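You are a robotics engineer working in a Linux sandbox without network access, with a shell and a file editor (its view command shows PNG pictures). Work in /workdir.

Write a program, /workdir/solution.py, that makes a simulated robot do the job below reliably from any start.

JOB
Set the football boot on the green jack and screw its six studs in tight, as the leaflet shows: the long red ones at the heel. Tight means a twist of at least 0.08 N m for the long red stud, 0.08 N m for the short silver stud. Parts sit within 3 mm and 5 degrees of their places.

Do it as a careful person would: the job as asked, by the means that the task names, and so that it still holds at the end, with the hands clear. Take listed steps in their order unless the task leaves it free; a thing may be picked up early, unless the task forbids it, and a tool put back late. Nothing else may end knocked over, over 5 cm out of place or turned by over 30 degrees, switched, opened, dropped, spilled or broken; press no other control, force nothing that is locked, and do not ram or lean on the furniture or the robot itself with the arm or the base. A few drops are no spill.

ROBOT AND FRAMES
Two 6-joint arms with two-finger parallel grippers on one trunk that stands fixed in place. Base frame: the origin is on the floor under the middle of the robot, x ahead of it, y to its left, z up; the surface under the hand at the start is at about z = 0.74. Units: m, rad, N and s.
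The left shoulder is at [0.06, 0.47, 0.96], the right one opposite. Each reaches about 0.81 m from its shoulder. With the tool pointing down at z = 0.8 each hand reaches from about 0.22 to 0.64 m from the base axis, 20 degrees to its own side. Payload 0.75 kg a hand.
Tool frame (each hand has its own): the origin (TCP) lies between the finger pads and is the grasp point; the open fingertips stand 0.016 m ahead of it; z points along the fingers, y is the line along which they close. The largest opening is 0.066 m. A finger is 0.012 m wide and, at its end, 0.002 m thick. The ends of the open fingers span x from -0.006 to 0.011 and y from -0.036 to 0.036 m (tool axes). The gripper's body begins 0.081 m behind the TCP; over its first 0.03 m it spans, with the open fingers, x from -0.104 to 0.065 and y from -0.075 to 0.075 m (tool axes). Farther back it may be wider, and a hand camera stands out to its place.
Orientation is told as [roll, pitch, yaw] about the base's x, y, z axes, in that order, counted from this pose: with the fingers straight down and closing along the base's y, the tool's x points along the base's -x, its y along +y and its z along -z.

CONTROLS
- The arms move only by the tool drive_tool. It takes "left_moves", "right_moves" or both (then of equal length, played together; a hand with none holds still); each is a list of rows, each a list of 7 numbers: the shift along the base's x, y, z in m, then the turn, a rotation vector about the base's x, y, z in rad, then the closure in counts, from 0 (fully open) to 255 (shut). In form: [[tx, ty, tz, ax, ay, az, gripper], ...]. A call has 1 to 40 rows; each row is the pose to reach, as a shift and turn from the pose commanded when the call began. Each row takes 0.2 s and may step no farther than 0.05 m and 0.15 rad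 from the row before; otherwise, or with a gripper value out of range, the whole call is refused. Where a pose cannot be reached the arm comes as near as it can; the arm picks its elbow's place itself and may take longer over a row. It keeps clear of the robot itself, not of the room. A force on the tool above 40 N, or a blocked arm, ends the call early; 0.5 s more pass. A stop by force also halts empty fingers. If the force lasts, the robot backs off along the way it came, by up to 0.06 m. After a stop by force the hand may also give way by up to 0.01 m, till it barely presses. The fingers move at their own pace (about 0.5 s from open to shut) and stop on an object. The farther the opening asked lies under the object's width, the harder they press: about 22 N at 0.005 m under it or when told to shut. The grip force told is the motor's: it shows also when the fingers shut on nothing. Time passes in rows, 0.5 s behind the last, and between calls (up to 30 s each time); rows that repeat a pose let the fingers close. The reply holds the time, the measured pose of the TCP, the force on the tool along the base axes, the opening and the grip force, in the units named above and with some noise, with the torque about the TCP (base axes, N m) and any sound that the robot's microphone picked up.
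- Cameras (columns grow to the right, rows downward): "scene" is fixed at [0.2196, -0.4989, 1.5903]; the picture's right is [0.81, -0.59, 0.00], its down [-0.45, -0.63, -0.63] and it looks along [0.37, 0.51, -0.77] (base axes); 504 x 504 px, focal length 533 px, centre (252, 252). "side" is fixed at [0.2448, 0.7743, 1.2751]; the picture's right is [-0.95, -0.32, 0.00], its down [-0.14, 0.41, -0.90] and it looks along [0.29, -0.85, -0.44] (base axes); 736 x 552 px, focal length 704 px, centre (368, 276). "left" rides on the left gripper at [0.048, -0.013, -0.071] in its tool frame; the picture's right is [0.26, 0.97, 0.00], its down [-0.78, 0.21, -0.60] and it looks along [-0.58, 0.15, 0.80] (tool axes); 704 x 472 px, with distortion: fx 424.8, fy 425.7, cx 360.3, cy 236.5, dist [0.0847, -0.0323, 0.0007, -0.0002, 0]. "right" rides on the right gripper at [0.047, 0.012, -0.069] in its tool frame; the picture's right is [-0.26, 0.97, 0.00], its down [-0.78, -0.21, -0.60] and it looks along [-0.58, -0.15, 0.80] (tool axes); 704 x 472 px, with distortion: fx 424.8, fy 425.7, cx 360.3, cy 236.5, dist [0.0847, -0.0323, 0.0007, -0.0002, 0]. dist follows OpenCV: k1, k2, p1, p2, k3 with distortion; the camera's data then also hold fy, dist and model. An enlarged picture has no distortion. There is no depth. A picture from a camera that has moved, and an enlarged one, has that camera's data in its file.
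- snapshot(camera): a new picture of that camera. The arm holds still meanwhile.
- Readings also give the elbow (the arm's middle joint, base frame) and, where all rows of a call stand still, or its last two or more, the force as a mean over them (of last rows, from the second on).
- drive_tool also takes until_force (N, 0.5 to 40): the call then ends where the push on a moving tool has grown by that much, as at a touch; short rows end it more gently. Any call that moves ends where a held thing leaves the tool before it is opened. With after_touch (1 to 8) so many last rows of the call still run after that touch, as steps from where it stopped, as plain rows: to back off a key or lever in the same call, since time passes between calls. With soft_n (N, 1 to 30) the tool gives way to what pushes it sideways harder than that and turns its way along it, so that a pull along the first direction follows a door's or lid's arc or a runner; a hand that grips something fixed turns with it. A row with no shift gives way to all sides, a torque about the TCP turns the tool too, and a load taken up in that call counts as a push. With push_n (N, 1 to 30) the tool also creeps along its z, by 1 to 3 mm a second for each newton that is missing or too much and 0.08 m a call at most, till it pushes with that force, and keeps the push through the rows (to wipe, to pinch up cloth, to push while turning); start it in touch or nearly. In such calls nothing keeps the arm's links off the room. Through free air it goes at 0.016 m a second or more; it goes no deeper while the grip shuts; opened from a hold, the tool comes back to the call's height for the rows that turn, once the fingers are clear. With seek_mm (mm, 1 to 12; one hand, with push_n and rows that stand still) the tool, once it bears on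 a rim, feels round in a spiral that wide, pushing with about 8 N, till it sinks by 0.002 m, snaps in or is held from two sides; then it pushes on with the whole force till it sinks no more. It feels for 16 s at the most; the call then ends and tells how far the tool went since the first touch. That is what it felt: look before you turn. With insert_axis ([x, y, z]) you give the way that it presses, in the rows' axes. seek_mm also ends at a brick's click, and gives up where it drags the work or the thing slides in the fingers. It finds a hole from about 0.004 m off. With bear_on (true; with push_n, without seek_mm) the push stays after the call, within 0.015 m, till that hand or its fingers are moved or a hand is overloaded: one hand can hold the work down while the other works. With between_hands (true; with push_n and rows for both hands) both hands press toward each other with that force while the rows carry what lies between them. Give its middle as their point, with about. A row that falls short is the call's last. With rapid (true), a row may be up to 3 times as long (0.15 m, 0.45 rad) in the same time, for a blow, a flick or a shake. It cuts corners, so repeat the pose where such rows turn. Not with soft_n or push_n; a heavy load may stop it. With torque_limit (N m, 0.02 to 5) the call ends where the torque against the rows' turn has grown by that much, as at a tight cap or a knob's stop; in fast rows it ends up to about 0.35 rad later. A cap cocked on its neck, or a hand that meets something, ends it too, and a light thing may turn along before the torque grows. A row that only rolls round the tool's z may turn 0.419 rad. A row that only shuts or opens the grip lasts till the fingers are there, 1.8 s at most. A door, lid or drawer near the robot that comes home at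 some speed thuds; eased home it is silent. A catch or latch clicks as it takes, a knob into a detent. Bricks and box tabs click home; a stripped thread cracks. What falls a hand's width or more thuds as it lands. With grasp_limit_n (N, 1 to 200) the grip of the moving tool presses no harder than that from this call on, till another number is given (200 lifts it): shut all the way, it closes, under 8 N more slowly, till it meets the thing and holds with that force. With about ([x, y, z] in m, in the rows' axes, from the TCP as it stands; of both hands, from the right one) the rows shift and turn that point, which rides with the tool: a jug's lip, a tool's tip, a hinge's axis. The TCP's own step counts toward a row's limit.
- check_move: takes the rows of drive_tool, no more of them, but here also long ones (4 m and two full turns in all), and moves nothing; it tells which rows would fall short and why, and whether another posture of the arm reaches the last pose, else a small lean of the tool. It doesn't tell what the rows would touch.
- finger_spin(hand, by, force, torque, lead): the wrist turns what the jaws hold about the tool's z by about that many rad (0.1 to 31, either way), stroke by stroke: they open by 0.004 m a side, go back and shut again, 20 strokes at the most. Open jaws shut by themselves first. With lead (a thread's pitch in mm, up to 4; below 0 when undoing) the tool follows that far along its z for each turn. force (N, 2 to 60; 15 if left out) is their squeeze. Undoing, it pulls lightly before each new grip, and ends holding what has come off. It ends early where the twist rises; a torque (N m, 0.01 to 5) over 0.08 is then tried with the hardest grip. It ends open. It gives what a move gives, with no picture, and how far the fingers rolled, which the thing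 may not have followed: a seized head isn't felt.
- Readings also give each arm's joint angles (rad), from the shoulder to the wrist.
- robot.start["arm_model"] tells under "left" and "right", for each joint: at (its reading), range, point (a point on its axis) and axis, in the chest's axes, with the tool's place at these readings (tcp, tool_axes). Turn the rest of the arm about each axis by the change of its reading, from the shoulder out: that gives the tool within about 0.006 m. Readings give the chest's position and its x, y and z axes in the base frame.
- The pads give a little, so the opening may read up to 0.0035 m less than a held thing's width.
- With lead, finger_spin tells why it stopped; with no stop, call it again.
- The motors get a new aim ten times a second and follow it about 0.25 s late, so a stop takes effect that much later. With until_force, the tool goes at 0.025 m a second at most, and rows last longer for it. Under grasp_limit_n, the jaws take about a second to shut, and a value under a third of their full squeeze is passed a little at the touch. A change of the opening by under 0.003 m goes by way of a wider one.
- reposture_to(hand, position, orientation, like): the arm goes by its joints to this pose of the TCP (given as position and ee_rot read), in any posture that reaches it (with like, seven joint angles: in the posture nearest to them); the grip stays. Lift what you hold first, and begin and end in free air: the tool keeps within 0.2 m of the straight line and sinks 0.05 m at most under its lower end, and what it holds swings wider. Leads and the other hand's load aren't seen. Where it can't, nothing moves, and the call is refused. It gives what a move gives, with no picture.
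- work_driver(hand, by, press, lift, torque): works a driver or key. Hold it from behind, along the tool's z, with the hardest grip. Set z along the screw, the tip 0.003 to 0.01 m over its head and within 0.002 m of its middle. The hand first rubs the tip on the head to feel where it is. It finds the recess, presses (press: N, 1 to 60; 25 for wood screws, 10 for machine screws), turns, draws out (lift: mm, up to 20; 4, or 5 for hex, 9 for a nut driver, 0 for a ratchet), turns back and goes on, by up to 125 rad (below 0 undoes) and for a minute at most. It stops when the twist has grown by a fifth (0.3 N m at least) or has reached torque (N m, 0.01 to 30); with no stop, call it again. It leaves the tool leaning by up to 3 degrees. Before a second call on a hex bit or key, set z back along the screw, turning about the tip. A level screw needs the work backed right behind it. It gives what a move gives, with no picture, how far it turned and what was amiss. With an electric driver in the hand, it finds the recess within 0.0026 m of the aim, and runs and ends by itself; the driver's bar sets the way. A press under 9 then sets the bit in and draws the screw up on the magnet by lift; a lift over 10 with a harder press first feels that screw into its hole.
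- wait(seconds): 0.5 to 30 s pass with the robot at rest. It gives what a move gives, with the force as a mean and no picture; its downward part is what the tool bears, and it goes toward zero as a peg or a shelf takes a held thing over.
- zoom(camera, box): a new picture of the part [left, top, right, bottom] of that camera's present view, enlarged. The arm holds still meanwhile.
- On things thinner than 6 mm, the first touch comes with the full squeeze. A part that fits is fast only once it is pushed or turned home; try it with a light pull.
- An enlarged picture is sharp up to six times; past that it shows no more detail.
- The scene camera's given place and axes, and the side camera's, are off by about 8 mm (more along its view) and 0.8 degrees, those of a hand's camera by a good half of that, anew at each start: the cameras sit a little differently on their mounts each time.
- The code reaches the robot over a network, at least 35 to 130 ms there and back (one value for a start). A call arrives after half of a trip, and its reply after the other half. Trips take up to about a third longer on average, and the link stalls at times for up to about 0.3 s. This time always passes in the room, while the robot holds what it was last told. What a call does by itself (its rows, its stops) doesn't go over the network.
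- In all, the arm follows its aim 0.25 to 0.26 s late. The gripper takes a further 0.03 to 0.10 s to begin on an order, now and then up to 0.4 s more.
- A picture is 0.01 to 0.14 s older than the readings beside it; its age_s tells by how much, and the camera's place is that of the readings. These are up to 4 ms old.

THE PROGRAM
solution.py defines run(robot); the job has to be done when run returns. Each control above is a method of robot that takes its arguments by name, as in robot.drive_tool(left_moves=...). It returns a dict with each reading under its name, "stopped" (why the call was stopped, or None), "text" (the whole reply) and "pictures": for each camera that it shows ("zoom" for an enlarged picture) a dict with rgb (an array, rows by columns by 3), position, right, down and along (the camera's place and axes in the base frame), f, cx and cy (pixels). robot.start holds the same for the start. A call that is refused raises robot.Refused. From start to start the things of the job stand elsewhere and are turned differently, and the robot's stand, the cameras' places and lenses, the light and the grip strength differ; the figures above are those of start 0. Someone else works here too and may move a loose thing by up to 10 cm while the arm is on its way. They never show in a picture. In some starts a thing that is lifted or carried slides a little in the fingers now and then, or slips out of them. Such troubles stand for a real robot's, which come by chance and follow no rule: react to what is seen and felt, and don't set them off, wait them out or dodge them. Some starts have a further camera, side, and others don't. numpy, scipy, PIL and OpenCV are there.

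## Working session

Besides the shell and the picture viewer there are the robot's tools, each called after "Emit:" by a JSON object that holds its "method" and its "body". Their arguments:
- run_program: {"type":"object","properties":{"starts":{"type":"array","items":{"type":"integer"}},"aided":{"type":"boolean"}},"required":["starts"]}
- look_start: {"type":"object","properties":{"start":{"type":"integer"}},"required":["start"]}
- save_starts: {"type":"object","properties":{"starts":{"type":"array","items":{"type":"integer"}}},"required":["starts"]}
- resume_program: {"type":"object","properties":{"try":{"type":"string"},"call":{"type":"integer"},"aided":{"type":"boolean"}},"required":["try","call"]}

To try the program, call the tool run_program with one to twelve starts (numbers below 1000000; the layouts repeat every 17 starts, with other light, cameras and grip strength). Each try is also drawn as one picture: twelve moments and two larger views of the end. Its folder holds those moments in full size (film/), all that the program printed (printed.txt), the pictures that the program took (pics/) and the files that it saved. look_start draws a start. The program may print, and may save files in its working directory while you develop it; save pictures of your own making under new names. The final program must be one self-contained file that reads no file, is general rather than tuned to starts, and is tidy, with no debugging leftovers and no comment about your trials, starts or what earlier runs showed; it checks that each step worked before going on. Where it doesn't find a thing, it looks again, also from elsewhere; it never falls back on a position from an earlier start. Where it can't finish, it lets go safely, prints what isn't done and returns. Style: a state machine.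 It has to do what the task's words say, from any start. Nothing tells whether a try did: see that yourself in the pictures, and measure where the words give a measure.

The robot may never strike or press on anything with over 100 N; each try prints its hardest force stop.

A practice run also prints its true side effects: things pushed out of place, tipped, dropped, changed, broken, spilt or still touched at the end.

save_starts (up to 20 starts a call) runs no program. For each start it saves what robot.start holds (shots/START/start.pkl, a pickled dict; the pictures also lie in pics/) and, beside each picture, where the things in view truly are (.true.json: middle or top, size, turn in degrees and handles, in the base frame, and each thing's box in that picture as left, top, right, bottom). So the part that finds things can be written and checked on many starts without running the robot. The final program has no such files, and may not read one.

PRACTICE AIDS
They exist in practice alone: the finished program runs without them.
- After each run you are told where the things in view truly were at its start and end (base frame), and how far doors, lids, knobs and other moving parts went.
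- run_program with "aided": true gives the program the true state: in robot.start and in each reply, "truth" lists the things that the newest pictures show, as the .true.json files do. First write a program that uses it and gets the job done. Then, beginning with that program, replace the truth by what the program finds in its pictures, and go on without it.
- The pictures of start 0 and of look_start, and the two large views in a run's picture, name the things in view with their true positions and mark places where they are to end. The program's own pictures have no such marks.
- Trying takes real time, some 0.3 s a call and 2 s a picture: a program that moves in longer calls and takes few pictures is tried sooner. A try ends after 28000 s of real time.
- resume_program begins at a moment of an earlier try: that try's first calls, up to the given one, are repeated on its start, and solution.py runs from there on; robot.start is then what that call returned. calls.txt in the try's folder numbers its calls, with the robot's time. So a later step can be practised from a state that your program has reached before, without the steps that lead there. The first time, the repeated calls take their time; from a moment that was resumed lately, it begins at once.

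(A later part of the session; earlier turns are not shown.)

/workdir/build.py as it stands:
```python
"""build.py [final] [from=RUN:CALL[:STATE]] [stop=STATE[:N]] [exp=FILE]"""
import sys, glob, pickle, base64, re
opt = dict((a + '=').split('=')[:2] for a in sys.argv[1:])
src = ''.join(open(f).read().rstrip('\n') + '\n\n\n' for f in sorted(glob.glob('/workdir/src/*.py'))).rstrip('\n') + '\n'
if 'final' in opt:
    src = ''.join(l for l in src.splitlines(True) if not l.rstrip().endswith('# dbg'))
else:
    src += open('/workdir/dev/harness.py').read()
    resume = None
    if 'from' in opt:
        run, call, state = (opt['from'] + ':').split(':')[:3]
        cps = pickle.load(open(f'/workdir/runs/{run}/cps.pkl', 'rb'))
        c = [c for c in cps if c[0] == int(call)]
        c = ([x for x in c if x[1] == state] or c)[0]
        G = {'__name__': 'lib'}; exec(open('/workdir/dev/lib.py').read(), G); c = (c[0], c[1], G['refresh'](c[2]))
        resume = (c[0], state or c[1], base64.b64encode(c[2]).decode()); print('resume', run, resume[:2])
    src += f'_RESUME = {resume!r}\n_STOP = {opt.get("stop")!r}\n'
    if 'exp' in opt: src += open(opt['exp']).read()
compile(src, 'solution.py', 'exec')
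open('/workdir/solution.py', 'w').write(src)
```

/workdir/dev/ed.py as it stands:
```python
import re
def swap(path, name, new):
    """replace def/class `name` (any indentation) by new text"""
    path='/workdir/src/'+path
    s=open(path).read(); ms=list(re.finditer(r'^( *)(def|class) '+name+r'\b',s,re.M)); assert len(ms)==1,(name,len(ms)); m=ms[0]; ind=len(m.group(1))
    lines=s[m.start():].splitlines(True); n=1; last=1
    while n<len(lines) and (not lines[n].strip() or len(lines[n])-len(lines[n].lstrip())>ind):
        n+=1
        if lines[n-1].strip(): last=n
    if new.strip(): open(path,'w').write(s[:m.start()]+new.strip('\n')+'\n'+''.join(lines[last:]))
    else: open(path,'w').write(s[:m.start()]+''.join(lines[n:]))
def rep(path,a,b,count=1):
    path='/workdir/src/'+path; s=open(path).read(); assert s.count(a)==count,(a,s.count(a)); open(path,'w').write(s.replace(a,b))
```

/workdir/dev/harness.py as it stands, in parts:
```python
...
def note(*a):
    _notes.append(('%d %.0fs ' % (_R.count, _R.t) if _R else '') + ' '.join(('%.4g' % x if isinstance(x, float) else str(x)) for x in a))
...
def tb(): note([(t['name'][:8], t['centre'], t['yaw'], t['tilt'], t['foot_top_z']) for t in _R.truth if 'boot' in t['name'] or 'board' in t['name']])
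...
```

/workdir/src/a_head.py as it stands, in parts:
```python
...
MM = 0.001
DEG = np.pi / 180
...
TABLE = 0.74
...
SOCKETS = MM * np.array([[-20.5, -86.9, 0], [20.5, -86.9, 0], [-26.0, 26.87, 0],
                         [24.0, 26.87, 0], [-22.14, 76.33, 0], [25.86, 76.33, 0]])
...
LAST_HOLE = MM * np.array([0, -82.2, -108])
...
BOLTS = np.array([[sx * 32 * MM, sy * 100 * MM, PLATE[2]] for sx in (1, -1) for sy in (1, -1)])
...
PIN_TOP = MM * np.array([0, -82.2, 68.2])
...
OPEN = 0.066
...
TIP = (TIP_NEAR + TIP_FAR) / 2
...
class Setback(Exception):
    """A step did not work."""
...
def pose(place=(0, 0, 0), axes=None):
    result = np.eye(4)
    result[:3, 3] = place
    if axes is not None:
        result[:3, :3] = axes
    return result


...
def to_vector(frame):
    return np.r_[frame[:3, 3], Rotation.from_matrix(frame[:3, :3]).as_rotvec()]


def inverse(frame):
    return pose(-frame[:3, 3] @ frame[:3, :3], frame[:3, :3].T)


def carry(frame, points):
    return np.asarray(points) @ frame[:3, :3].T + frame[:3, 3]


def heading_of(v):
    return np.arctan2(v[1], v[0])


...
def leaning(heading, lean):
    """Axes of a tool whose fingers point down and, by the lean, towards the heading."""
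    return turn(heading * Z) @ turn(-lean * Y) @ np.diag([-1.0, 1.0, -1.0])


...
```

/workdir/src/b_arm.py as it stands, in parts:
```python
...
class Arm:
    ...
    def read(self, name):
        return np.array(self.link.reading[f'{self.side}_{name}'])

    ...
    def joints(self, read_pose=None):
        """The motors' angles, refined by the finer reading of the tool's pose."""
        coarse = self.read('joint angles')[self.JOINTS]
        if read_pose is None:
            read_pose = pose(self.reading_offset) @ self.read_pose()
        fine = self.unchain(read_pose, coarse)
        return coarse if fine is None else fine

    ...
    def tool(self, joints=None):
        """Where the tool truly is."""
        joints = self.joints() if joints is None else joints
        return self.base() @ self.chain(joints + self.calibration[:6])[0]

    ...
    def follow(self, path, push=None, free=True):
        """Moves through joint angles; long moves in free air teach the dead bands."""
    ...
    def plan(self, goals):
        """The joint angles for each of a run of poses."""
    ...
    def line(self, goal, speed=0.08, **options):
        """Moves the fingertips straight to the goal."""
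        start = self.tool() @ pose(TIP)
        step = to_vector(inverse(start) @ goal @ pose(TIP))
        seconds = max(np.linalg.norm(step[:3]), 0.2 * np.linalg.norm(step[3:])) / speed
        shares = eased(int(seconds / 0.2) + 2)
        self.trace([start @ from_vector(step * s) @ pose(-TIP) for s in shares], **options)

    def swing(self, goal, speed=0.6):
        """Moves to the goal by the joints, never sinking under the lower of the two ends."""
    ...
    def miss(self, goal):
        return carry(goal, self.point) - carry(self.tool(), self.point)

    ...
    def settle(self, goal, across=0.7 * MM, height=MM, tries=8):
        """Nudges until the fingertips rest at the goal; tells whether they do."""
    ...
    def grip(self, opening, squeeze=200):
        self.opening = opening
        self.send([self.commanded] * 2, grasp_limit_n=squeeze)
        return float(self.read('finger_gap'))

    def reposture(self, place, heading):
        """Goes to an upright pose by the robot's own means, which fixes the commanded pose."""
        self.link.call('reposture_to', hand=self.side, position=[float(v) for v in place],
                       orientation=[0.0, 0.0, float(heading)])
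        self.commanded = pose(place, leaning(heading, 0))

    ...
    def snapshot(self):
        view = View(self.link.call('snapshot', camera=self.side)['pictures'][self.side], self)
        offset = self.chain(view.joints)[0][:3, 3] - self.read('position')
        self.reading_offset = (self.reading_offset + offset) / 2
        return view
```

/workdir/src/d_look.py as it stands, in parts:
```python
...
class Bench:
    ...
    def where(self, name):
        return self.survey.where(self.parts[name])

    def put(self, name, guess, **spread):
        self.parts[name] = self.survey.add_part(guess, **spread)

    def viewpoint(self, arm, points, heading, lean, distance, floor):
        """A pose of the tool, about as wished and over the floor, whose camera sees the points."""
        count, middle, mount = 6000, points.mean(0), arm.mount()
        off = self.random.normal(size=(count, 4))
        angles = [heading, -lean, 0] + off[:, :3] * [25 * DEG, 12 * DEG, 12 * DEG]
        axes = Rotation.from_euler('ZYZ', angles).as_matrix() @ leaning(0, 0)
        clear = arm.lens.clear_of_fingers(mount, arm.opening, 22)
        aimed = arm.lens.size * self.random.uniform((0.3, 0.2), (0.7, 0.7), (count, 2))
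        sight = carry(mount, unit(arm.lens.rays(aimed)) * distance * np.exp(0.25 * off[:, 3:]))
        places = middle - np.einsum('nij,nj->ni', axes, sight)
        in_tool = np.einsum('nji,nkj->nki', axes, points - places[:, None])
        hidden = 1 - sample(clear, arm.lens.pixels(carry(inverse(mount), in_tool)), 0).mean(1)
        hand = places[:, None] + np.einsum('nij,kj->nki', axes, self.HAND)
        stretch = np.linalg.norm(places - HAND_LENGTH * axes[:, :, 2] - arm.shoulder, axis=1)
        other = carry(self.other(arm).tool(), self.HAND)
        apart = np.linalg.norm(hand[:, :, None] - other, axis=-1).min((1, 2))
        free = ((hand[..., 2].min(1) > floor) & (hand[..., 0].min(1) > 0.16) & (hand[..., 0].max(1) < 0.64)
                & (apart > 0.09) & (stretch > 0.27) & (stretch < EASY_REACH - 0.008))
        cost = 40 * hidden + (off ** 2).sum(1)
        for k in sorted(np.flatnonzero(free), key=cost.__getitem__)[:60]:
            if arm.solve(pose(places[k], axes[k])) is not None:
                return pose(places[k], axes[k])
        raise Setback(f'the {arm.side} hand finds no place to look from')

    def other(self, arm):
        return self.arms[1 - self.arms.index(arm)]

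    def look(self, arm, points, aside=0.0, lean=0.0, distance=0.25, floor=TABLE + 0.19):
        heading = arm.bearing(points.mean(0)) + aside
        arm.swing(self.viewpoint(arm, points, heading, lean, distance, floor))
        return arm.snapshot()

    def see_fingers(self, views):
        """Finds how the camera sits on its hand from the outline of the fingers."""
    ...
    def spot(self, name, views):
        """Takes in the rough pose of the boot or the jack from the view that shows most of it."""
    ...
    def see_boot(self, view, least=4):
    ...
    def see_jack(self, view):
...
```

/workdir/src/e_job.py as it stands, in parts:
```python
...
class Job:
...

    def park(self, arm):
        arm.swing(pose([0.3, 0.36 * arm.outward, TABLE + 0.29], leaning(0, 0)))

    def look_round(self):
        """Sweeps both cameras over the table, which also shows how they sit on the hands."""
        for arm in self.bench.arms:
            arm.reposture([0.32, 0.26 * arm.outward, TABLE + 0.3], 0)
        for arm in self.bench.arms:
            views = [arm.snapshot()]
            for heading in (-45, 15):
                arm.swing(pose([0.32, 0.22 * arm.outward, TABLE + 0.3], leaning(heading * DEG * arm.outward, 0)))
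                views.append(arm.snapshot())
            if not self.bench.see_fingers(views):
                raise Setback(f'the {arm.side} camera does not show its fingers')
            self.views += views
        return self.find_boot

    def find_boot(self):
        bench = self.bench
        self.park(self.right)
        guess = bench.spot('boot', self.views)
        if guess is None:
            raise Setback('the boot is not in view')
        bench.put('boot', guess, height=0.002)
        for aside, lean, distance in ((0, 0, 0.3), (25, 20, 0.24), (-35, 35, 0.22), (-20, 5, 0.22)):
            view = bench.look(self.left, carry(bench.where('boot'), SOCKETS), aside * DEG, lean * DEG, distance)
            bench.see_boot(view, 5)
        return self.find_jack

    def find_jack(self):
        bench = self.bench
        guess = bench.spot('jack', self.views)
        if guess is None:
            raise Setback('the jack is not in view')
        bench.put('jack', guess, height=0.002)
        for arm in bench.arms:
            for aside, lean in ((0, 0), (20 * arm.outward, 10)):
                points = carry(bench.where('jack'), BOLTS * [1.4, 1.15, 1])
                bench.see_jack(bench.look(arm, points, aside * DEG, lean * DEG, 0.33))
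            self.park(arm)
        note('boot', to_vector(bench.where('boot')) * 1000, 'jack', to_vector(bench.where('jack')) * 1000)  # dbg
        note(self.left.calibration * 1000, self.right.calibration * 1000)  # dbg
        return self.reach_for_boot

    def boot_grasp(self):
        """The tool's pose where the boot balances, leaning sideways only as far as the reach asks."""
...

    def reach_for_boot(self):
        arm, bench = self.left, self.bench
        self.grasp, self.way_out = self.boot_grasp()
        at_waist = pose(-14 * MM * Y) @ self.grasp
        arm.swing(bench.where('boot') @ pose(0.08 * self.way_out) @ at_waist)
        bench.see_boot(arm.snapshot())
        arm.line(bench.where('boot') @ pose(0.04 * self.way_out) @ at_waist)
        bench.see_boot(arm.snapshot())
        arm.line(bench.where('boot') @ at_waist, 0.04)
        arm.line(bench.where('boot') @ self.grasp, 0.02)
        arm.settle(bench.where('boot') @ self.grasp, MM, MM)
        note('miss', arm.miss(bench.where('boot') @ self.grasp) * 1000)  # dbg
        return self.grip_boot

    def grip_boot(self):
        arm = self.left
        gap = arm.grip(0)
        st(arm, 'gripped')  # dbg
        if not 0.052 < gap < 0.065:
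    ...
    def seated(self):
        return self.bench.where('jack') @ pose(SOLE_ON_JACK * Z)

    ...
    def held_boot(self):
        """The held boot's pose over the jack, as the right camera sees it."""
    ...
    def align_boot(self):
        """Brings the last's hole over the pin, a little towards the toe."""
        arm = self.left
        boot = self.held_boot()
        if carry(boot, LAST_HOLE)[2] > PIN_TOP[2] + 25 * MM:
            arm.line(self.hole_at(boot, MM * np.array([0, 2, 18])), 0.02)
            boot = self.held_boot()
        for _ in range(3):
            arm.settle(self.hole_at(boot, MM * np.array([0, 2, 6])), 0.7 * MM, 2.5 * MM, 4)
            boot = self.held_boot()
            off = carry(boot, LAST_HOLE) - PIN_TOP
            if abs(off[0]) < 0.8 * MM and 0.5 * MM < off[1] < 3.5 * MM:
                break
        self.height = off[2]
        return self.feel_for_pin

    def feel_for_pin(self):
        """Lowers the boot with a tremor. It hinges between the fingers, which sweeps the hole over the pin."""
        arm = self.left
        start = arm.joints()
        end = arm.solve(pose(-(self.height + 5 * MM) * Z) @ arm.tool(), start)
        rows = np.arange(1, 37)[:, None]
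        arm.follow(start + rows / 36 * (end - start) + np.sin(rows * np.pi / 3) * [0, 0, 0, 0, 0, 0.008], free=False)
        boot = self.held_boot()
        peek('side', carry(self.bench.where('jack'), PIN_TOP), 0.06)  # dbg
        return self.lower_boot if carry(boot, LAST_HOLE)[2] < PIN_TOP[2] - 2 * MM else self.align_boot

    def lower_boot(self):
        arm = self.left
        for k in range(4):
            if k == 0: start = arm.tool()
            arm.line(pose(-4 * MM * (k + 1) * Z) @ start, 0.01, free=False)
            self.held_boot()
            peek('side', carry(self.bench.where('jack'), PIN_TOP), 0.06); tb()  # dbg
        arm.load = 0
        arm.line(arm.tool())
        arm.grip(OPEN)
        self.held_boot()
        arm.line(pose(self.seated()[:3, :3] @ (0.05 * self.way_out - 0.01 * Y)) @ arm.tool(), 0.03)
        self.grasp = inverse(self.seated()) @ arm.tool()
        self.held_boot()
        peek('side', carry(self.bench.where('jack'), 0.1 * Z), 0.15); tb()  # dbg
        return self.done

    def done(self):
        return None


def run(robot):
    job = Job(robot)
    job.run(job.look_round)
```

View /workdir/tmp/a.png

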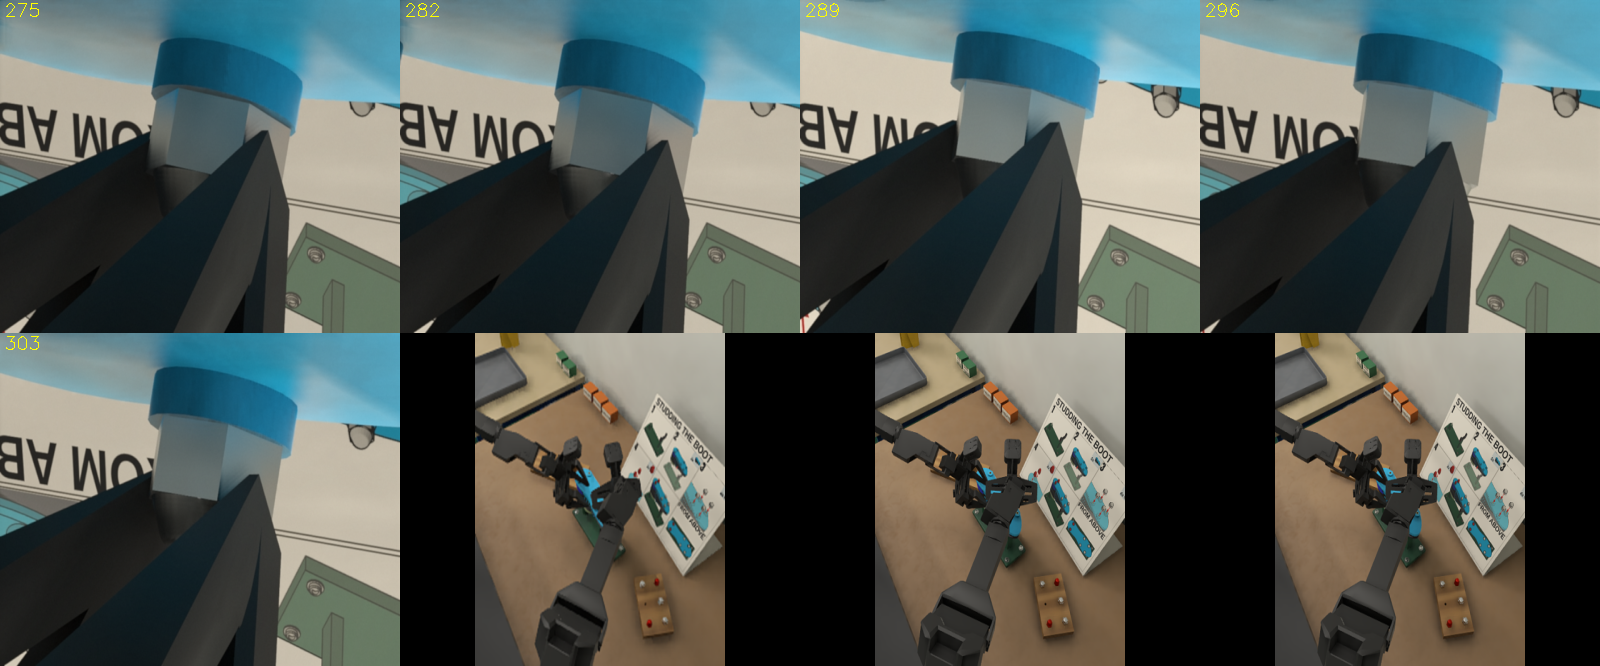

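```bash
cd /workdir
cat > tmp/e.py <<'E'
exec(open('/workdir/dev/ed.py').read())
swap('e_job.py','reach_for_boot','''
    def reach_for_boot(self):
        """Comes down over the waist, and starts anew if the boot is no longer where it was."""
        arm, bench = self.left, self.bench
        boot = bench.where('boot')
        self.grasp, self.way_out = self.boot_grasp()
        at_waist = pose(-14 * MM * Y) @ self.grasp
        for move, height in ((arm.swing, 0.08), (arm.line, 0.04)):
            move(bench.where('boot') @ pose(height * self.way_out) @ at_waist)
            if not bench.see_boot(arm.snapshot(), 3) or apart(bench.where('boot'), boot, SOCKETS) > 6 * MM:
                arm.line(pose(0.06 * Z) @ arm.tool())
                return self.find_boot
        arm.line(bench.where('boot') @ at_waist, 0.04)
        arm.line(bench.where('boot') @ self.grasp, 0.02)
        arm.settle(bench.where('boot') @ self.grasp, MM, 1.5 * MM, 5)
        note('miss', arm.miss(bench.where('boot') @ self.grasp) * 1000)  # dbg
        return self.grip_boot
''')
swap('e_job.py','find_boot','''
    def search(self, name):
        """Yields rough poses of a part, from one set of pictures after another."""
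        for attempt in range(4):
            if attempt or not self.views:
                self.views = [view for arm in self.bench.arms for view in self.sweep(arm, 0.28 + 0.04 * attempt)]
            guess = self.bench.spot(name, self.views)
            if guess is not None:
                yield guess
        raise Setback(f'the {name} is nowhere to be seen')

    def find_boot(self):
        bench = self.bench
        for guess in self.search('boot'):
            self.park(self.right)
            bench.put('boot', guess, height=0.002)
            seen = [bench.see_boot(bench.look(self.left, carry(bench.where('boot'), SOCKETS), *view), 5)
                    for view in ((0, 0, 0.3), (25 * DEG, 20 * DEG, 0.24), (-20 * DEG, 5 * DEG, 0.22),
                                 (-35 * DEG, 35 * DEG, 0.22))]
            self.views = []
            if seen[-1]:
                return self.reach_for_boot
''')
swap('e_job.py','look_round','''
    def sweep(self, arm, ahead):
        """Pictures of an arm's half of the table."""
        views = []
        for heading in (0, -45, 15):
            arm.swing(pose([ahead, 0.23 * arm.outward, TABLE + 0.3], leaning(heading * DEG * arm.outward, 0)))
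            views.append(arm.snapshot())
        return views

    def look_round(self):
        """Sweeps both cameras over the table, which also shows how they sit on the hands."""
        for arm in self.bench.arms:
            arm.reposture([0.32, 0.26 * arm.outward, TABLE + 0.3], 0)
        for arm in self.bench.arms:
            views = self.sweep(arm, 0.32)
            if not self.bench.see_fingers(views):
                raise Setback(f'the {arm.side} camera does not show its fingers')
            self.views += views
        return self.find_jack
''')
swap('e_job.py','find_jack','''
    def find_jack(self):
        bench = self.bench
        for guess in self.search('jack'):
            bench.put('jack', guess, height=0.002)
            seen = []
            for arm in (self.right, self.left):
                self.park(bench.other(arm))
                seen.append(sum(bench.see_jack(bench.look(arm, carry(bench.where('jack'), BOLTS * [1.4, 1.15, 1]), *view))
                                for view in ((0, 0, 0.33), (20 * DEG * arm.outward, 10 * DEG, 0.33))))
            note('jack', to_vector(bench.where('jack')) * 1000, seen)  # dbg
            if all(seen):
                return self.find_boot
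''')
swap('e_job.py','park','''
    def park(self, arm):
        goal = pose([0.3, 0.36 * arm.outward, TABLE + 0.29], leaning(0, 0))
        if np.linalg.norm(arm.miss(goal)) > 0.03:
            arm.swing(goal)
''')
swap('e_job.py','feel_for_pin','''
    def tremble_down(self, depth, rows):
        arm = self.left
        start, (end,) = arm.joints(), arm.plan([pose(-depth * Z) @ arm.tool()])
        row = np.arange(1, rows + 1)[:, None]
        arm.follow(start + row / rows * (end - start) + np.sin(row * np.pi / 3) * [0, 0, 0, 0, 0, 0.008], free=False)
        self.height = carry(self.held_boot(), LAST_HOLE)[2] - PIN_TOP[2]

    def feel_for_pin(self):
        """Lowers the boot with a tremor. It hinges between the fingers, which sweeps the hole over the pin."""
        self.tremble_down(self.height + 5 * MM, 36)
        return self.lower_boot if self.height < -2 * MM else self.align_boot
''')
swap('e_job.py','lower_boot','''
    def lower_boot(self):
        arm = self.left
        for _ in range(4):
            left_to_go = arm.tool()[2, 3] - (self.seated() @ self.grasp)[2, 3]
            if left_to_go < 2.5 * MM:
                break
            self.tremble_down(left_to_go + 3 * MM, 18)
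        arm.load, arm.point = 0, TIP
        arm.line(arm.tool(), free=False)
        arm.grip(OPEN)
        arm.line(pose(self.seated()[:3, :3] @ (0.05 * self.way_out - 0.01 * Y)) @ arm.tool(), 0.03)
        return self.check_boot

    def check_boot(self):
        bench = self.bench
        bench.put('boot', self.seated(), tilt=0.05)
        for arm in (self.left, self.right):
            self.park(bench.other(arm))
            for view in ((0, 10 * DEG, 0.26), (0, 35 * DEG, 0.2)):
                view = bench.look(arm, carry(self.seated(), SOCKETS), *view, TABLE + 0.21)
                bench.see_boot(view, 5)
                bench.see_jack(view)
        note('seated', to_vector(inverse(self.seated()) @ bench.where('boot')) * 1000, 'jack', to_vector(bench.where('jack')) * 1000); tb()  # dbg
        return self.done
''')
rep('a_head.py','''def heading_of(v):''','''def apart(frame, other, points):
    """The farthest that any of a part's points lies from itself in two poses."""
    return np.linalg.norm(carry(frame, points) - carry(other, points), axis=-1).max()


def heading_of(v):''')
rep('d_look.py','apart = np','room = np'); rep('d_look.py','(apart > 0.09)','(room > 0.09)')
E
python tmp/e.py; python build.py stop=align_boot:6
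```

```text
(no output)
```

Emit:
{"method": "run_program", "body": {"starts": [1,3,4,6,7,8,9,10], "aided": true}}

```text
start 1: the program ran to its end; ended at 77 s after 46 calls; force stops 1, the hardest at 40 N; side effects: boot is still touched; boot does not stay where it was left; picture: runs/033_start1/film.png
truly, at the start (base frame, m): football boot middle [0.615, 0.272, 0.816], turned 162.0 degrees; long red stud middle [0.462, -0.308, 0.767], turned -79.0 degrees; long red stud middle [0.491, -0.2, 0.767], turned -79.0 degrees; short silver stud middle [0.442, -0.21, 0.764], turned -79.0 degrees; short silver stud middle [0.452, -0.259, 0.764], turned -79.0 degrees; short silver stud middle [0.501, -0.249, 0.764], turned -79.0 degrees; short silver stud middle [0.511, -0.298, 0.764], turned -79.0 degrees; stud block middle [0.477, -0.254, 0.75], turned -79.0 degrees
truly, at the end (base frame, m): football boot middle [0.608, 0.275, 0.85], turned 161.0 degrees; long red stud middle [0.462, -0.308, 0.767], turned -79.0 degrees; long red stud middle [0.491, -0.2, 0.767], turned -79.0 degrees; short silver stud middle [0.442, -0.21, 0.764], turned -79.0 degrees; short silver stud middle [0.452, -0.259, 0.764], turned -79.0 degrees; short silver stud middle [0.501, -0.249, 0.764], turned -79.0 degrees; short silver stud middle [0.511, -0.298, 0.764], turned -79.0 degrees; carrying board middle [0.611, 0.272, 0.787], turned 163.0 degrees; eyelet carton middle [0.92, 0.38, 0.762], turned -89.0 degrees; stud block middle [0.477, -0.254, 0.75], turned -79.0 degrees; eyelet carton middle [0.925, 0.465, 0.762], turned -92.0 degrees
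-TIP) for s in shares], **options)
    ~~~~~~~~~~^^^^^^^^^^^^^^^^^^^^^^^^^^^^^^^^^^^^^^^^^^^^^^^^^^^^^^^^^^^^^^^^^^^^^^^^^
  File "solution.py", line 337, in trace
    self.follow(self.plan(goals), **options)
    ~~~~~~~~~~~^^^^^^^^^^^^^^^^^^^^^^^^^^^^^
  File "solution.py", line 319, in follow
    self.send(commands)
    ~~~~~~~~~^^^^^^^^^^
  File "solution.py", line 302, in send
    raise Setback(reply['stopped'])
<run_path>.Setback: stopped in row 8 (left hand): the force on the tool passed its limit at 40 N (the readings are from after the stop); the commanded pose is now the measured one

start 3: the program ran to its end; ended at 131 s after 72 calls; force stops 0; side effects: none; picture: runs/033_start3/film.png
truly, at the start (base frame, m): football boot middle [0.534, 0.265, 0.816], turned -147.0 degrees; long red stud middle [0.44, -0.292, 0.767], turned -111.0 degrees; long red stud middle [0.522, -0.216, 0.767], turned -111.0 degrees; short silver stud middle [0.475, -0.198, 0.764], turned -111.0 degrees; short silver stud middle [0.458, -0.245, 0.764], turned -111.0 degrees; short silver stud middle [0.504, -0.263, 0.764], turned -111.0 degrees; short silver stud middle [0.487, -0.31, 0.764], turned -111.0 degrees; stud block middle [0.481, -0.254, 0.75], turned -111.0 degrees; carrying board middle [0.534, 0.265, 0.787], turned -147.0 degrees
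truly, at the end (base frame, m): football boot middle [0.561, -0.019, 0.844], turned -180.0 degrees; long red stud middle [0.44, -0.292, 0.767], turned -111.0 degrees; long red stud middle [0.522, -0.216, 0.767], turned -111.0 degrees; short silver stud middle [0.475, -0.198, 0.764], turned -111.0 degrees; short silver stud middle [0.458, -0.245, 0.764], turned -111.0 degrees; short silver stud middle [0.504, -0.263, 0.764], turned -111.0 degrees; short silver stud middle [0.487, -0.31, 0.764], turned -111.0 degrees; stud block middle [0.481, -0.254, 0.75], turned -111.0 degrees; leaflet middle [0.78, 0.072, 0.873], turned -92.0 degrees; carrying board middle [0.534, 0.265, 0.787], turned -147.0 degrees

start 4: the program ran to its end; ended at 384 s after 220 calls; force stops 0; side effects: none; picture: runs/033_start4/film.png
truly, at the start (base frame, m): football boot middle [0.538, 0.283, 0.816], turned -146.0 degrees; long red stud middle [0.427, -0.353, 0.767], turned -116.0 degrees; long red stud middle [0.516, -0.285, 0.767], turned -116.0 degrees; short silver stud middle [0.471, -0.263, 0.764], turned -116.0 degrees; short silver stud middle [0.449, -0.308, 0.764], turned -116.0 degrees; short silver stud middle [0.494, -0.33, 0.764], turned -116.0 degrees; short silver stud middle [0.472, -0.375, 0.764], turned -116.0 degrees; stud block middle [0.472, -0.319, 0.75], turned -116.0 degrees; carrying board middle [0.538, 0.283, 0.787], turned -146.0 degrees
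truly, at the end (base frame, m): football boot middle [0.561, -0.02, 0.844], turned -180.0 degrees; long red stud middle [0.427, -0.353, 0.767], turned -116.0 degrees; long red stud middle [0.516, -0.285, 0.767], turned -116.0 degrees; short silver stud middle [0.471, -0.263, 0.764], turned -116.0 degrees; short silver stud middle [0.449, -0.308, 0.764], turned -116.0 degrees; short silver stud middle [0.494, -0.33, 0.764], turned -116.0 degrees; short silver stud middle [0.472, -0.375, 0.764], turned -116.0 degrees; stud block middle [0.472, -0.319, 0.75], turned -116.0 degrees; carrying board middle [0.541, 0.283, 0.787], turned -146.0 degrees; leaflet middle [0.807, 0.092, 0.873], turned -77.0 degrees

start 6: the program ran to its end; ended at 284 s after 150 calls; force stops 0; side effects: none; picture: runs/033_start6/film.png
truly, at the start (base frame, m): football boot middle [0.453, 0.211, 0.816], turned 150.0 degrees; long red stud middle [0.406, -0.302, 0.767], turned -83.0 degrees; long red stud middle [0.444, -0.197, 0.767], turned -83.0 degrees; short silver stud middle [0.395, -0.203, 0.764], turned -83.0 degrees; short silver stud middle [0.4, -0.253, 0.764], turned -83.0 degrees; short silver stud middle [0.45, -0.247, 0.764], turned -83.0 degrees; short silver stud middle [0.456, -0.297, 0.764], turned -83.0 degrees; carrying board middle [0.453, 0.211, 0.787], turned 150.0 degrees; stud block middle [0.425, -0.25, 0.75], turned -83.0 degrees
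truly, at the end (base frame, m): football boot middle [0.561, -0.019, 0.844], turned -180.0 degrees; long red stud middle [0.406, -0.302, 0.767], turned -83.0 degrees; long red stud middle [0.444, -0.197, 0.767], turned -83.0 degrees; short silver stud middle [0.395, -0.203, 0.764], turned -83.0 degrees; short silver stud middle [0.4, -0.253, 0.764], turned -83.0 degrees; short silver stud middle [0.45, -0.247, 0.764], turned -83.0 degrees; short silver stud middle [0.456, -0.297, 0.764], turned -83.0 degrees; leaflet middle [0.762, -0.067, 0.873], turned -96.0 degrees; stud block middle [0.425, -0.25, 0.75], turned -83.0 degrees; carrying board middle [0.453, 0.21, 0.787], turned 150.0 degrees

start 7: the program ran to its end; ended at 123 s after 69 calls; force stops 0; side effects: none; picture: runs/033_start7/film.png
truly, at the start (base frame, m): football boot middle [0.612, 0.259, 0.816], turned -167.0 degrees; long red stud middle [0.511, -0.374, 0.767], turned -78.0 degrees; long red stud middle [0.54, -0.266, 0.767], turned -78.0 degrees; short silver stud middle [0.491, -0.276, 0.764], turned -78.0 degrees; short silver stud middle [0.501, -0.325, 0.764], turned -78.0 degrees; short silver stud middle [0.55, -0.315, 0.764], turned -78.0 degrees; short silver stud middle [0.56, -0.364, 0.764], turned -78.0 degrees; stud block middle [0.526, -0.32, 0.75], turned -78.0 degrees
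truly, at the end (base frame, m): football boot middle [0.56, -0.019, 0.844], turned -180.0 degrees; long red stud middle [0.511, -0.374, 0.767], turned -78.0 degrees; long red stud middle [0.54, -0.266, 0.767], turned -78.0 degrees; short silver stud middle [0.491, -0.276, 0.764], turned -78.0 degrees; short silver stud middle [0.501, -0.325, 0.764], turned -78.0 degrees; short silver stud middle [0.55, -0.315, 0.764], turned -78.0 degrees; short silver stud middle [0.56, -0.364, 0.764], turned -78.0 degrees; leaflet middle [0.774, -0.109, 0.873], turned -86.0 degrees; stud block middle [0.526, -0.32, 0.75], turned -78.0 degrees; carrying board middle [0.614, 0.259, 0.787], turned -168.0 degrees

start 8: the program ran to its end; ended at 216 s after 114 calls; force stops 0; side effects: none; picture: runs/033_start8/film.png
truly, at the start (base frame, m): football boot middle [0.497, 0.253, 0.816], turned 156.0 degrees; long red stud middle [0.481, -0.32, 0.767], turned -75.0 degrees; long red stud middle [0.503, -0.21, 0.767], turned -75.0 degrees; short silver stud middle [0.455, -0.223, 0.764], turned -75.0 degrees; short silver stud middle [0.468, -0.271, 0.764], turned -75.0 degrees; short silver stud middle [0.516, -0.258, 0.764], turned -75.0 degrees; short silver stud middle [0.529, -0.307, 0.764], turned -75.0 degrees; carrying board middle [0.497, 0.253, 0.787], turned 156.0 degrees; stud block middle [0.492, -0.265, 0.75], turned -75.0 degrees
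truly, at the end (base frame, m): football boot middle [0.56, -0.02, 0.844], turned -180.0 degrees; long red stud middle [0.481, -0.32, 0.767], turned -75.0 degrees; long red stud middle [0.503, -0.21, 0.767], turned -75.0 degrees; short silver stud middle [0.455, -0.223, 0.764], turned -75.0 degrees; short silver stud middle [0.468, -0.271, 0.764], turned -75.0 degrees; short silver stud middle [0.516, -0.258, 0.764], turned -75.0 degrees; short silver stud middle [0.529, -0.307, 0.764], turned -75.0 degrees; stud block middle [0.492, -0.265, 0.75], turned -75.0 degrees; leaflet middle [0.763, -0.01, 0.873], turned -92.0 degrees; carrying board middle [0.498, 0.252, 0.787], turned 156.0 degrees

start 9: the program ran to its end; ended at 124 s after 69 calls; force stops 0; side effects: none; picture: runs/033_start9/film.png
truly, at the start (base frame, m): football boot middle [0.533, 0.267, 0.816], turned 169.0 degrees; long red stud middle [0.512, -0.346, 0.767], turned -90.0 degrees; long red stud middle [0.563, -0.246, 0.767], turned -90.0 degrees; short silver stud middle [0.513, -0.246, 0.764], turned -90.0 degrees; short silver stud middle [0.512, -0.296, 0.764], turned -90.0 degrees; short silver stud middle [0.562, -0.296, 0.764], turned -90.0 degrees; short silver stud middle [0.562, -0.346, 0.764], turned -90.0 degrees; stud block middle [0.537, -0.296, 0.75], turned -90.0 degrees; carrying board middle [0.533, 0.267, 0.787], turned 169.0 degrees
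truly, at the end (base frame, m): football boot middle [0.561, -0.02, 0.844], turned -180.0 degrees; long red stud middle [0.512, -0.346, 0.767], turned -90.0 degrees; long red stud middle [0.563, -0.246, 0.767], turned -90.0 degrees; short silver stud middle [0.513, -0.246, 0.764], turned -90.0 degrees; short silver stud middle [0.512, -0.296, 0.764], turned -90.0 degrees; short silver stud middle [0.562, -0.296, 0.764], turned -90.0 degrees; short silver stud middle [0.562, -0.346, 0.764], turned -90.0 degrees; stud block middle [0.537, -0.296, 0.75], turned -90.0 degrees; carrying board middle [0.533, 0.267, 0.787], turned 169.0 degrees; leaflet middle [0.813, -0.1, 0.873], turned -87.0 degrees

start 10: the program ran to its end; ended at 179 s after 95 calls; force stops 0; side effects: none; picture: runs/033_start10/film.png
truly, at the start (base frame, m): football boot middle [0.539, 0.284, 0.816], turned 162.0 degrees; long red stud middle [0.446, -0.225, 0.767], turned -55.0 degrees; long red stud middle [0.43, -0.114, 0.767], turned -55.0 degrees; short silver stud middle [0.389, -0.143, 0.764], turned -55.0 degrees; short silver stud middle [0.418, -0.184, 0.764], turned -55.0 degrees; short silver stud middle [0.458, -0.155, 0.764], turned -55.0 degrees; short silver stud middle [0.487, -0.196, 0.764], turned -55.0 degrees; stud block middle [0.438, -0.17, 0.75], turned -55.0 degrees
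truly, at the end (base frame, m): football boot middle [0.56, -0.019, 0.844], turned -180.0 degrees; long red stud middle [0.446, -0.225, 0.767], turned -55.0 degrees; long red stud middle [0.43, -0.114, 0.767], turned -55.0 degrees; short silver stud middle [0.389, -0.143, 0.764], turned -55.0 degrees; short silver stud middle [0.418, -0.184, 0.764], turned -55.0 degrees; short silver stud middle [0.458, -0.155, 0.764], turned -55.0 degrees; short silver stud middle [0.487, -0.196, 0.764], turned -55.0 degrees; stud block middle [0.438, -0.17, 0.75], turned -55.0 degrees; leaflet middle [0.8, -0.088, 0.873], turned -107.0 degrees; carrying board middle [0.54, 0.284, 0.787], turned 162.0 degrees
```

```bash
cd /workdir; for r in runs/033*; do echo "## $r $(grep -c '=== align' $r/notes.txt) aligns, $(grep -c '=== find_boot' $r/notes.txt) finds"; grep -E "STOPPED|seated|Setback|Error|not seen" $r/notes.txt | sed -E 's/ +/ /g' | cut -c1-170; done
```

```text
## runs/033_start1 0 aligns, 1 finds
46 77s STOPPED stopped in row 8 (left hand): the force on the tool passed its limit at 40 N (the readings are from after the stop); the commanded pose is now the measured
 raise Setback(reply['stopped'])
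<run_path>.Setback: stopped in row 8 (left hand): the force on the tool passed its limit at 40 N (the readings are from after the stop); the commanded pose is now the mea
## runs/033_start10 1 aligns, 2 finds
36 59s boot not seen 2
95 178s seated [ 0.2 -0.1 1.03 0.15 3.07 1.72] jack [ 561.72 -22.12 739.04 4.14 -0.52 3139.52]
## runs/033_start3 1 aligns, 1 finds
72 131s seated [-0.23 -0.2 0.82 0.13 2.85 2.94] jack [ 557.35 -22.5 739.21 4.15 0.67 3140.57]
## runs/033_start4 1 aligns, 5 finds
84 137s boot not seen 2
110 180s boot not seen 2
132 220s boot not seen 4
220 384s seated [-0.22 0.1 0.8 -0.83 2.01 2.77] jack [ 560.92 -20.37 739.05 -3.45 -2.34 -3140.43]
## runs/033_start6 1 aligns, 4 finds
36 61s boot not seen 2
62 109s boot not seen 2
150 284s seated [-0.04 -0.08 0.69 0.62 3.18 4.4 ] jack [ 561.7 -20.83 739.59 3.12 -1.16 3137.41]
## runs/033_start7 1 aligns, 1 finds
69 123s seated [ 0.69 -0.29 0.69 -0.04 2.4 2.79] jack [ 557.77 -19.89 739.53 -4.11 -0.07 -3136.15]
## runs/033_start8 4 aligns, 1 finds
114 216s seated [0.53 0.66 1.06 1.1 3.51 0.51] jack [ 568.27 -18.08 739.09 -1.92 -1.25 -3137.19]
## runs/033_start9 1 aligns, 1 finds
69 124s seated [ 0.01 0.49 0.89 -0.22 1.68 3.26] jack [ 565.43 -20.59 738.98 -2.22 -0.74 -3140.43]
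```

```bash
cd /workdir && f(){ sed -E 's/ +/ /g' runs/033_start$1/notes.txt | grep -v nudge | cut -c1-${2:-130}; }; f 1 | sed -n 1,32p; echo; f 4 | sed -n 1,42p; echo; f 6 | sed -n 10,30p; f 8 170| grep -E "boot in jack|roll"
```

```text
0 0s ===== look_round
8 11s fingers left 48 [-3.01 -1.2 1.74 -3.04 -0.06 4.31]
14 20s fingers right 48 [ 6.2 0.39 -2.34 -1.31 4.08 -3.08]
14 20s ===== find_jack
14 20s spot jack 1.227 [ 0.56 -0.06 0.76 0. 0. 0.13]
17 26s jack right 43 53 surprise 1.9 [ -1.67 -24.45 4.43 6.21 -27.12 -85.38]
19 29s jack right 61 64 surprise 2.1 [ -15.9 -26.87 4.59 40.96 42.6 -128.67]
22 37s jack left 60 60 surprise 0.7 [ -0.35 16.66 5.33 18.19 9.49 -13.25]
24 39s jack left 65 68 surprise 1.4 [-1.47 -0.42 0.7 -2.05 0.43 0.23]
24 39s jack [ 558.52 -21.18 739.85 0.12 1.16 3129.93] [1, 2]
24 39s ===== find_boot
24 39s spot boot 1.256 [ 0.6 0.27 0.87 0. 0. -0.38]
26 43s sight boot left 12 surprise 1.8 misfit 0.27 [-9.55 -9.35 -1.61 -3.6 4.95 38.92]
28 46s sight boot left 12 surprise 2.6 misfit 0.39 [-0.64 -0.16 1.26 -3.9 -0.82 1.11]
30 50s sight boot left 12 surprise 2.0 misfit 0.26 [-0.84 -0.96 0.16 -0.49 0.96 0.91]
32 53s sight boot left 12 surprise 2.1 misfit 0.34 [ 0.02 0.14 -0.53 -2.99 0.6 -0.95]
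32 53s ===== reach_for_boot
32 53s sideways 20
34 58s sight boot left 8 surprise 2.0 misfit 0.24 [ 0.25 0.56 -0.43 0.76 -0.18 1.33]
36 60s sight boot left 8 surprise 2.4 misfit 1.48 [-0.18 0.33 -0.03 1.74 0.12 0.41]
43 71s miss [-0.95 -0.98 0.94]
43 71s ===== grip_boot
44 72s gripped tip [618.17 282.99 845.21] F [ 5.4 -0.6 -0.5] M [ 0.2 -0.16 0.12] gap 0.0623 32.8 cmd-q [ 2.36 -21.19 -12.04 6.82 1
46 77s STOPPED stopped in row 8 (left hand): the force on the tool passed its limit at 40 N (the readings are from after the stop)
46 77s Traceback (most recent call last):
 File "solution.py", line 1250, in run
 _plain_run(_R)
 ~~~~~~~~~~^^^^
 File "solution.py", line 1181, in run
 job.run(job.look_round)
 ~~~~~~~^^^^^^^^^^^^^^^^
 File "solution.py", line 988, in run

0 0s ===== look_round
8 12s fingers left 48 [-4.57 0.27 10.02 -2.8 -3.79 3.09]
14 21s fingers right 48 [ 4.48 0. -2.74 2.82 0.56 -3.42]
14 21s ===== find_jack
14 21s spot jack 1.051 [ 0.56 -0.02 0.76 0. 0. 0.17]
17 27s jack right 20 31 surprise 2.9 [-17.19 12.25 10.75 34.78 -26.47 40.39]
19 29s jack right 37 51 surprise 7.5 [ -12.22 -4.72 -27.56 33.54 125.02 -252.98]
22 37s jack left 62 63 surprise 1.0 [ 2.87 -4.25 -2.59 8.68 -21.76 -142.29]
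24 39s jack left 64 66 surprise 1.2 [ 2.25 1.89 0.08 4.5 -1.52 -1.42]
24 39s jack [ 564.5 -17.06 740.06 -0.45 -0.35 -3138.74] [0, 2]
36 59s spot jack 1.068 [ 0.56 -0.02 0.76 0. 0. 0.14]
39 65s jack right 68 69 surprise 1.2 [ 3.06 7.4 -3.91 -3.96 -24.63 -197.47]
41 67s jack right 67 69 surprise 1.8 [ 3.73 -3.21 0.06 -10.03 -2.79 1.01]
44 75s jack left 61 62 surprise 0.7 [ 1.31 -1.34 -0.71 0.85 1.42 0.99]
46 77s jack left 63 64 surprise 1.5 [-0.31 -0.58 0.72 -1.72 -0.34 1.39]
46 77s jack [ 564.91 -18.27 739.82 -0.64 0.68 -3139.41] [2, 2]
46 77s ===== find_boot
46 77s spot boot 1.153 [0.54 0.27 0.87 0. 0. 0.57]
48 80s sight boot left 10 surprise 1.4 misfit 0.40 [-11.61 -6.64 -0.08 1.95 2.8 22.84]
50 83s sight boot left 12 surprise 1.4 misfit 0.27 [ 0.21 0.22 0.23 -1.72 0.46 -0.58]
52 86s sight boot left 12 surprise 2.6 misfit 0.40 [ 0.2 -0.34 -0.79 -1.24 4.35 0.04]
54 89s sight boot left 12 surprise 1.2 misfit 0.24 [ 0.08 0.38 -0.06 -0.02 0.32 0.29]
54 89s ===== reach_for_boot
54 89s sideways 20
56 92s sight boot left 8 surprise 1.5 misfit 0.24 [ 0.43 0.44 0.12 0.75 -0.43 -1.29]
59 96s ===== find_boot
71 118s spot boot 1.224 [0.53 0.28 0.87 0. 0. 0.56]
74 123s sight boot left 12 surprise 0.7 misfit 0.43 [-13.16 -0.22 0.13 0.57 -0.38 37. ]
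76 126s sight boot left 12 surprise 1.3 misfit 0.33 [ 0.11 -0.05 0.19 0.23 0.86 -1.34]
78 130s sight boot left 12 surprise 0.9 misfit 0.29 [ 0.16 0.12 0.06 0.24 0.69 -0.38]
80 132s sight boot left 12 surprise 2.0 misfit 1.15 [-0.24 -0.03 0.34 -0.02 1.68 1.5 ]
80 132s ===== reach_for_boot
80 132s sideways 20
82 135s sight boot left 8 surprise 1.1 misfit 0.35 [ 0.08 -0.06 0.18 0.47 -0.35 -0.43]
84 137s boot not seen 2
85 139s ===== find_boot
97 161s spot boot 1.219 [0.53 0.28 0.87 0. 0. 0.56]
100 166s sight boot left 12 surprise 0.5 misfit 0.45 [-12.92 -0.14 0.38 0.31 0.17 37.22]
102 169s sight boot left 12 surprise 1.1 misfit 0.22 [ 0.12 -0.14 -0.08 0.51 0.33 -1.48]
104 172s sight boot left 12 surprise 1.0 misfit 0.24 [-0.14 0.07 -0.16 -0.31 0.36 0.51]
106 175s sight boot left 12 surprise 1.3 misfit 0.31 [ 0.15 -0.01 -0.03 -0.26 0.1 1.16]
106 175s ===== reach_for_boot

24 41s jack [ 564.1 -23.75 739.93 0.86 -0.9 3134.57] [2, 2]
24 41s ===== find_boot
24 41s spot boot 0.8942 [ 0.46 0.22 0.87 0. 0. -0.63]
26 44s sight boot left 12 surprise 1.2 misfit 0.29 [-9.56 11.19 0.01 -3. 0.64 95.13]
28 47s sight boot left 12 surprise 1.2 misfit 0.25 [-0.54 0.73 0.51 -0.73 2.11 -2.08]
30 51s sight boot left 12 surprise 0.9 misfit 0.27 [-0.1 0.1 -0.13 -0.84 -0.09 0.18]
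32 54s sight boot left 12 surprise 1.9 misfit 0.29 [ 0.26 -0.41 -0.57 -2.49 0.45 -0.45]
32 54s ===== reach_for_boot
32 54s sideways 20
34 58s sight boot left 8 surprise 1.1 misfit 0.30 [-0.19 0.21 0.1 -0.61 0.79 0.92]
36 61s boot not seen 2
37 63s ===== find_boot
49 88s spot boot 0.8832 [ 0.46 0.23 0.87 0. 0. -0.58]
52 94s sight boot left 12 surprise 0.9 misfit 0.36 [-9.31 18.57 0.43 0.04 -0.59 51.69]
54 97s sight boot left 12 surprise 1.1 misfit 0.28 [-0.14 -0.05 -0.22 -0.98 0.38 -0.35]
56 100s sight boot left 12 surprise 0.8 misfit 0.20 [-0.15 -0.09 -0.03 0.36 0.12 0.32]
58 103s sight boot left 12 surprise 1.2 misfit 0.32 [-0.25 -0.11 0.02 0.09 0.42 -1.07]
58 103s ===== reach_for_boot
58 103s sideways 20
60 107s sight boot left 8 surprise 0.9 misfit 0.16 [ 0.09 0.12 -0.03 -0.46 0.42 -0.11]
62 109s boot not seen 2
45 81s boot in jack [ 0.44 1.32 216.94 42.29 54.37 23.01] hole-pin [-3.69 5.91 37.47] tip in boot [ -5.69 -11.78 -23.03]
45 81s roll 3 stretch 0.5755
47 84s boot in jack [ 4.17 -3.19 191.21 37.61 57.36 0.86] hole-pin [-2.04 0.93 12.17] tip in boot [ -5.93 -11.72 -23.55]
47 84s roll 3 stretch 0.5747
52 91s boot in jack [ 5.36 -2.69 185.78 38.82 67.7 -1.87] hole-pin [-2.2 1.57 6.73] tip in boot [ -6. -11.87 -23.39]
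52 91s roll 3 stretch 0.5748
57 98s boot in jack [ 5.54 -2.83 186.15 40.93 64.49 0.73] hole-pin [-1.47 1.66 6.91] tip in boot [ -5.94 -11.88 -22.87]
57 98s roll 3 stretch 0.5752
59 99s boot in jack [ 6.06 -2.31 186.29 42.34 60.87 1.72] hole-pin [-0.48 2.33 6.91] tip in boot [ -5.72 -12.3 -23.03]
61 108s boot in jack [ 6.22 -0.53 175.02 12.2 61.64 11.29] hole-pin [ 0.45 0.76 -2. ] tip in boot [ -5.87 -12.1 -22.98]
62 108s boot in jack [ 6.2 -0.64 174.87 12.24 61.69 11.2 ] hole-pin [ 0.42 0.65 -2.16] tip in boot [ -5.86 -11.99 -22.82]
62 108s roll 3 stretch 0.5769
65 112s boot in jack [ 6.09 0.29 185.18 18.88 57.78 -4.03] hole-pin [-0.52 2.35 7.63] tip in boot [ -5.62 -11.97 -22.74]
67 121s boot in jack [ 5.68 1.87 174.01 -6.63 61.95 8.95] hole-pin [-0.25 1.13 -1.46] tip in boot [ -5.44 -12.04 -23.47]
68 121s boot in jack [ 5.9 1.97 173.95 -6.27 61.57 8.85] hole-pin [-0. 1.26 -1.55] tip in boot [ -5.67 -12.15 -23.42]
68 121s roll 3 stretch 0.5777
73 129s boot in jack [ 4.64 2.36 183.63 -1.58 65.88 0.13] hole-pin [-2.45 2.19 7.79] tip in boot [ -5.32 -12.14 -23.03]
73 129s roll 3 stretch 0.5778
78 136s boot in jack [ 5.86 2.07 182.75 -4.68 61.13 1.9 ] hole-pin [-0.57 1.56 7.14] tip in boot [ -5.94 -12.06 -23.17]
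80 144s boot in jack [ 3.78 3.3 174.04 -25.4 76.56 9.12] hole-pin [-3.64 0.55 0.25] tip in boot [ -5.71 -11.98 -22.85]
81 144s boot in jack [ 3.73 3.3 173.93 -26.71 76.44 9.46] hole-pin [-3.64 0.41 0.25] tip in boot [ -5.67 -11.95 -22.75]
81 144s roll 3 stretch 0.58
86 152s boot in jack [ 7.17 4.13 178.72 -35.82 63.39 -0.55] hole-pin [0.38 0.32 5.75] tip in boot [ -5.64 -11.9 -23.07]
86 152s roll 3 stretch 0.5815
91 158s boot in jack [ 7.03 5.36 180.51 -30.66 65.43 -0.36] hole-pin [0.02 2.09 7.11] tip in boot [ -5.86 -12.18 -23.47]
93 167s boot in jack [ 6.32 6.57 169.58 -50.37 70.02 12.74] hole-pin [-0.01 1.2 -2.12] tip in boot [ -5.78 -11.8 -23.02]
95 172s boot in jack [ 4.09 7.44 163.28 -56.06 62. 33.63] hole-pin [ 0.41 1.46 -8.03] tip in boot [ -5.73 -11.7 -22.98]
97 177s boot in jack [ 3.73 7.49 163.08 -57.13 60.95 33.33] hole-pin [ 0.14 1.4 -8.14] tip in boot [ -5.62 -11.62 -22.82]
99 182s boot in jack [ 3.87 7.59 163.28 -58.78 59.31 32.89] hole-pin [ 0.42 1.33 -7.8 ] tip in boot [ -5.88 -11.64 -23.17]
101 187s boot in jack [ 3.77 7.48 163.12 -56.04 59.22 31.9 ] hole-pin [ 0.24 1.5 -8.2 ] tip in boot [ -5.75 -11.65 -23.1 ]
```

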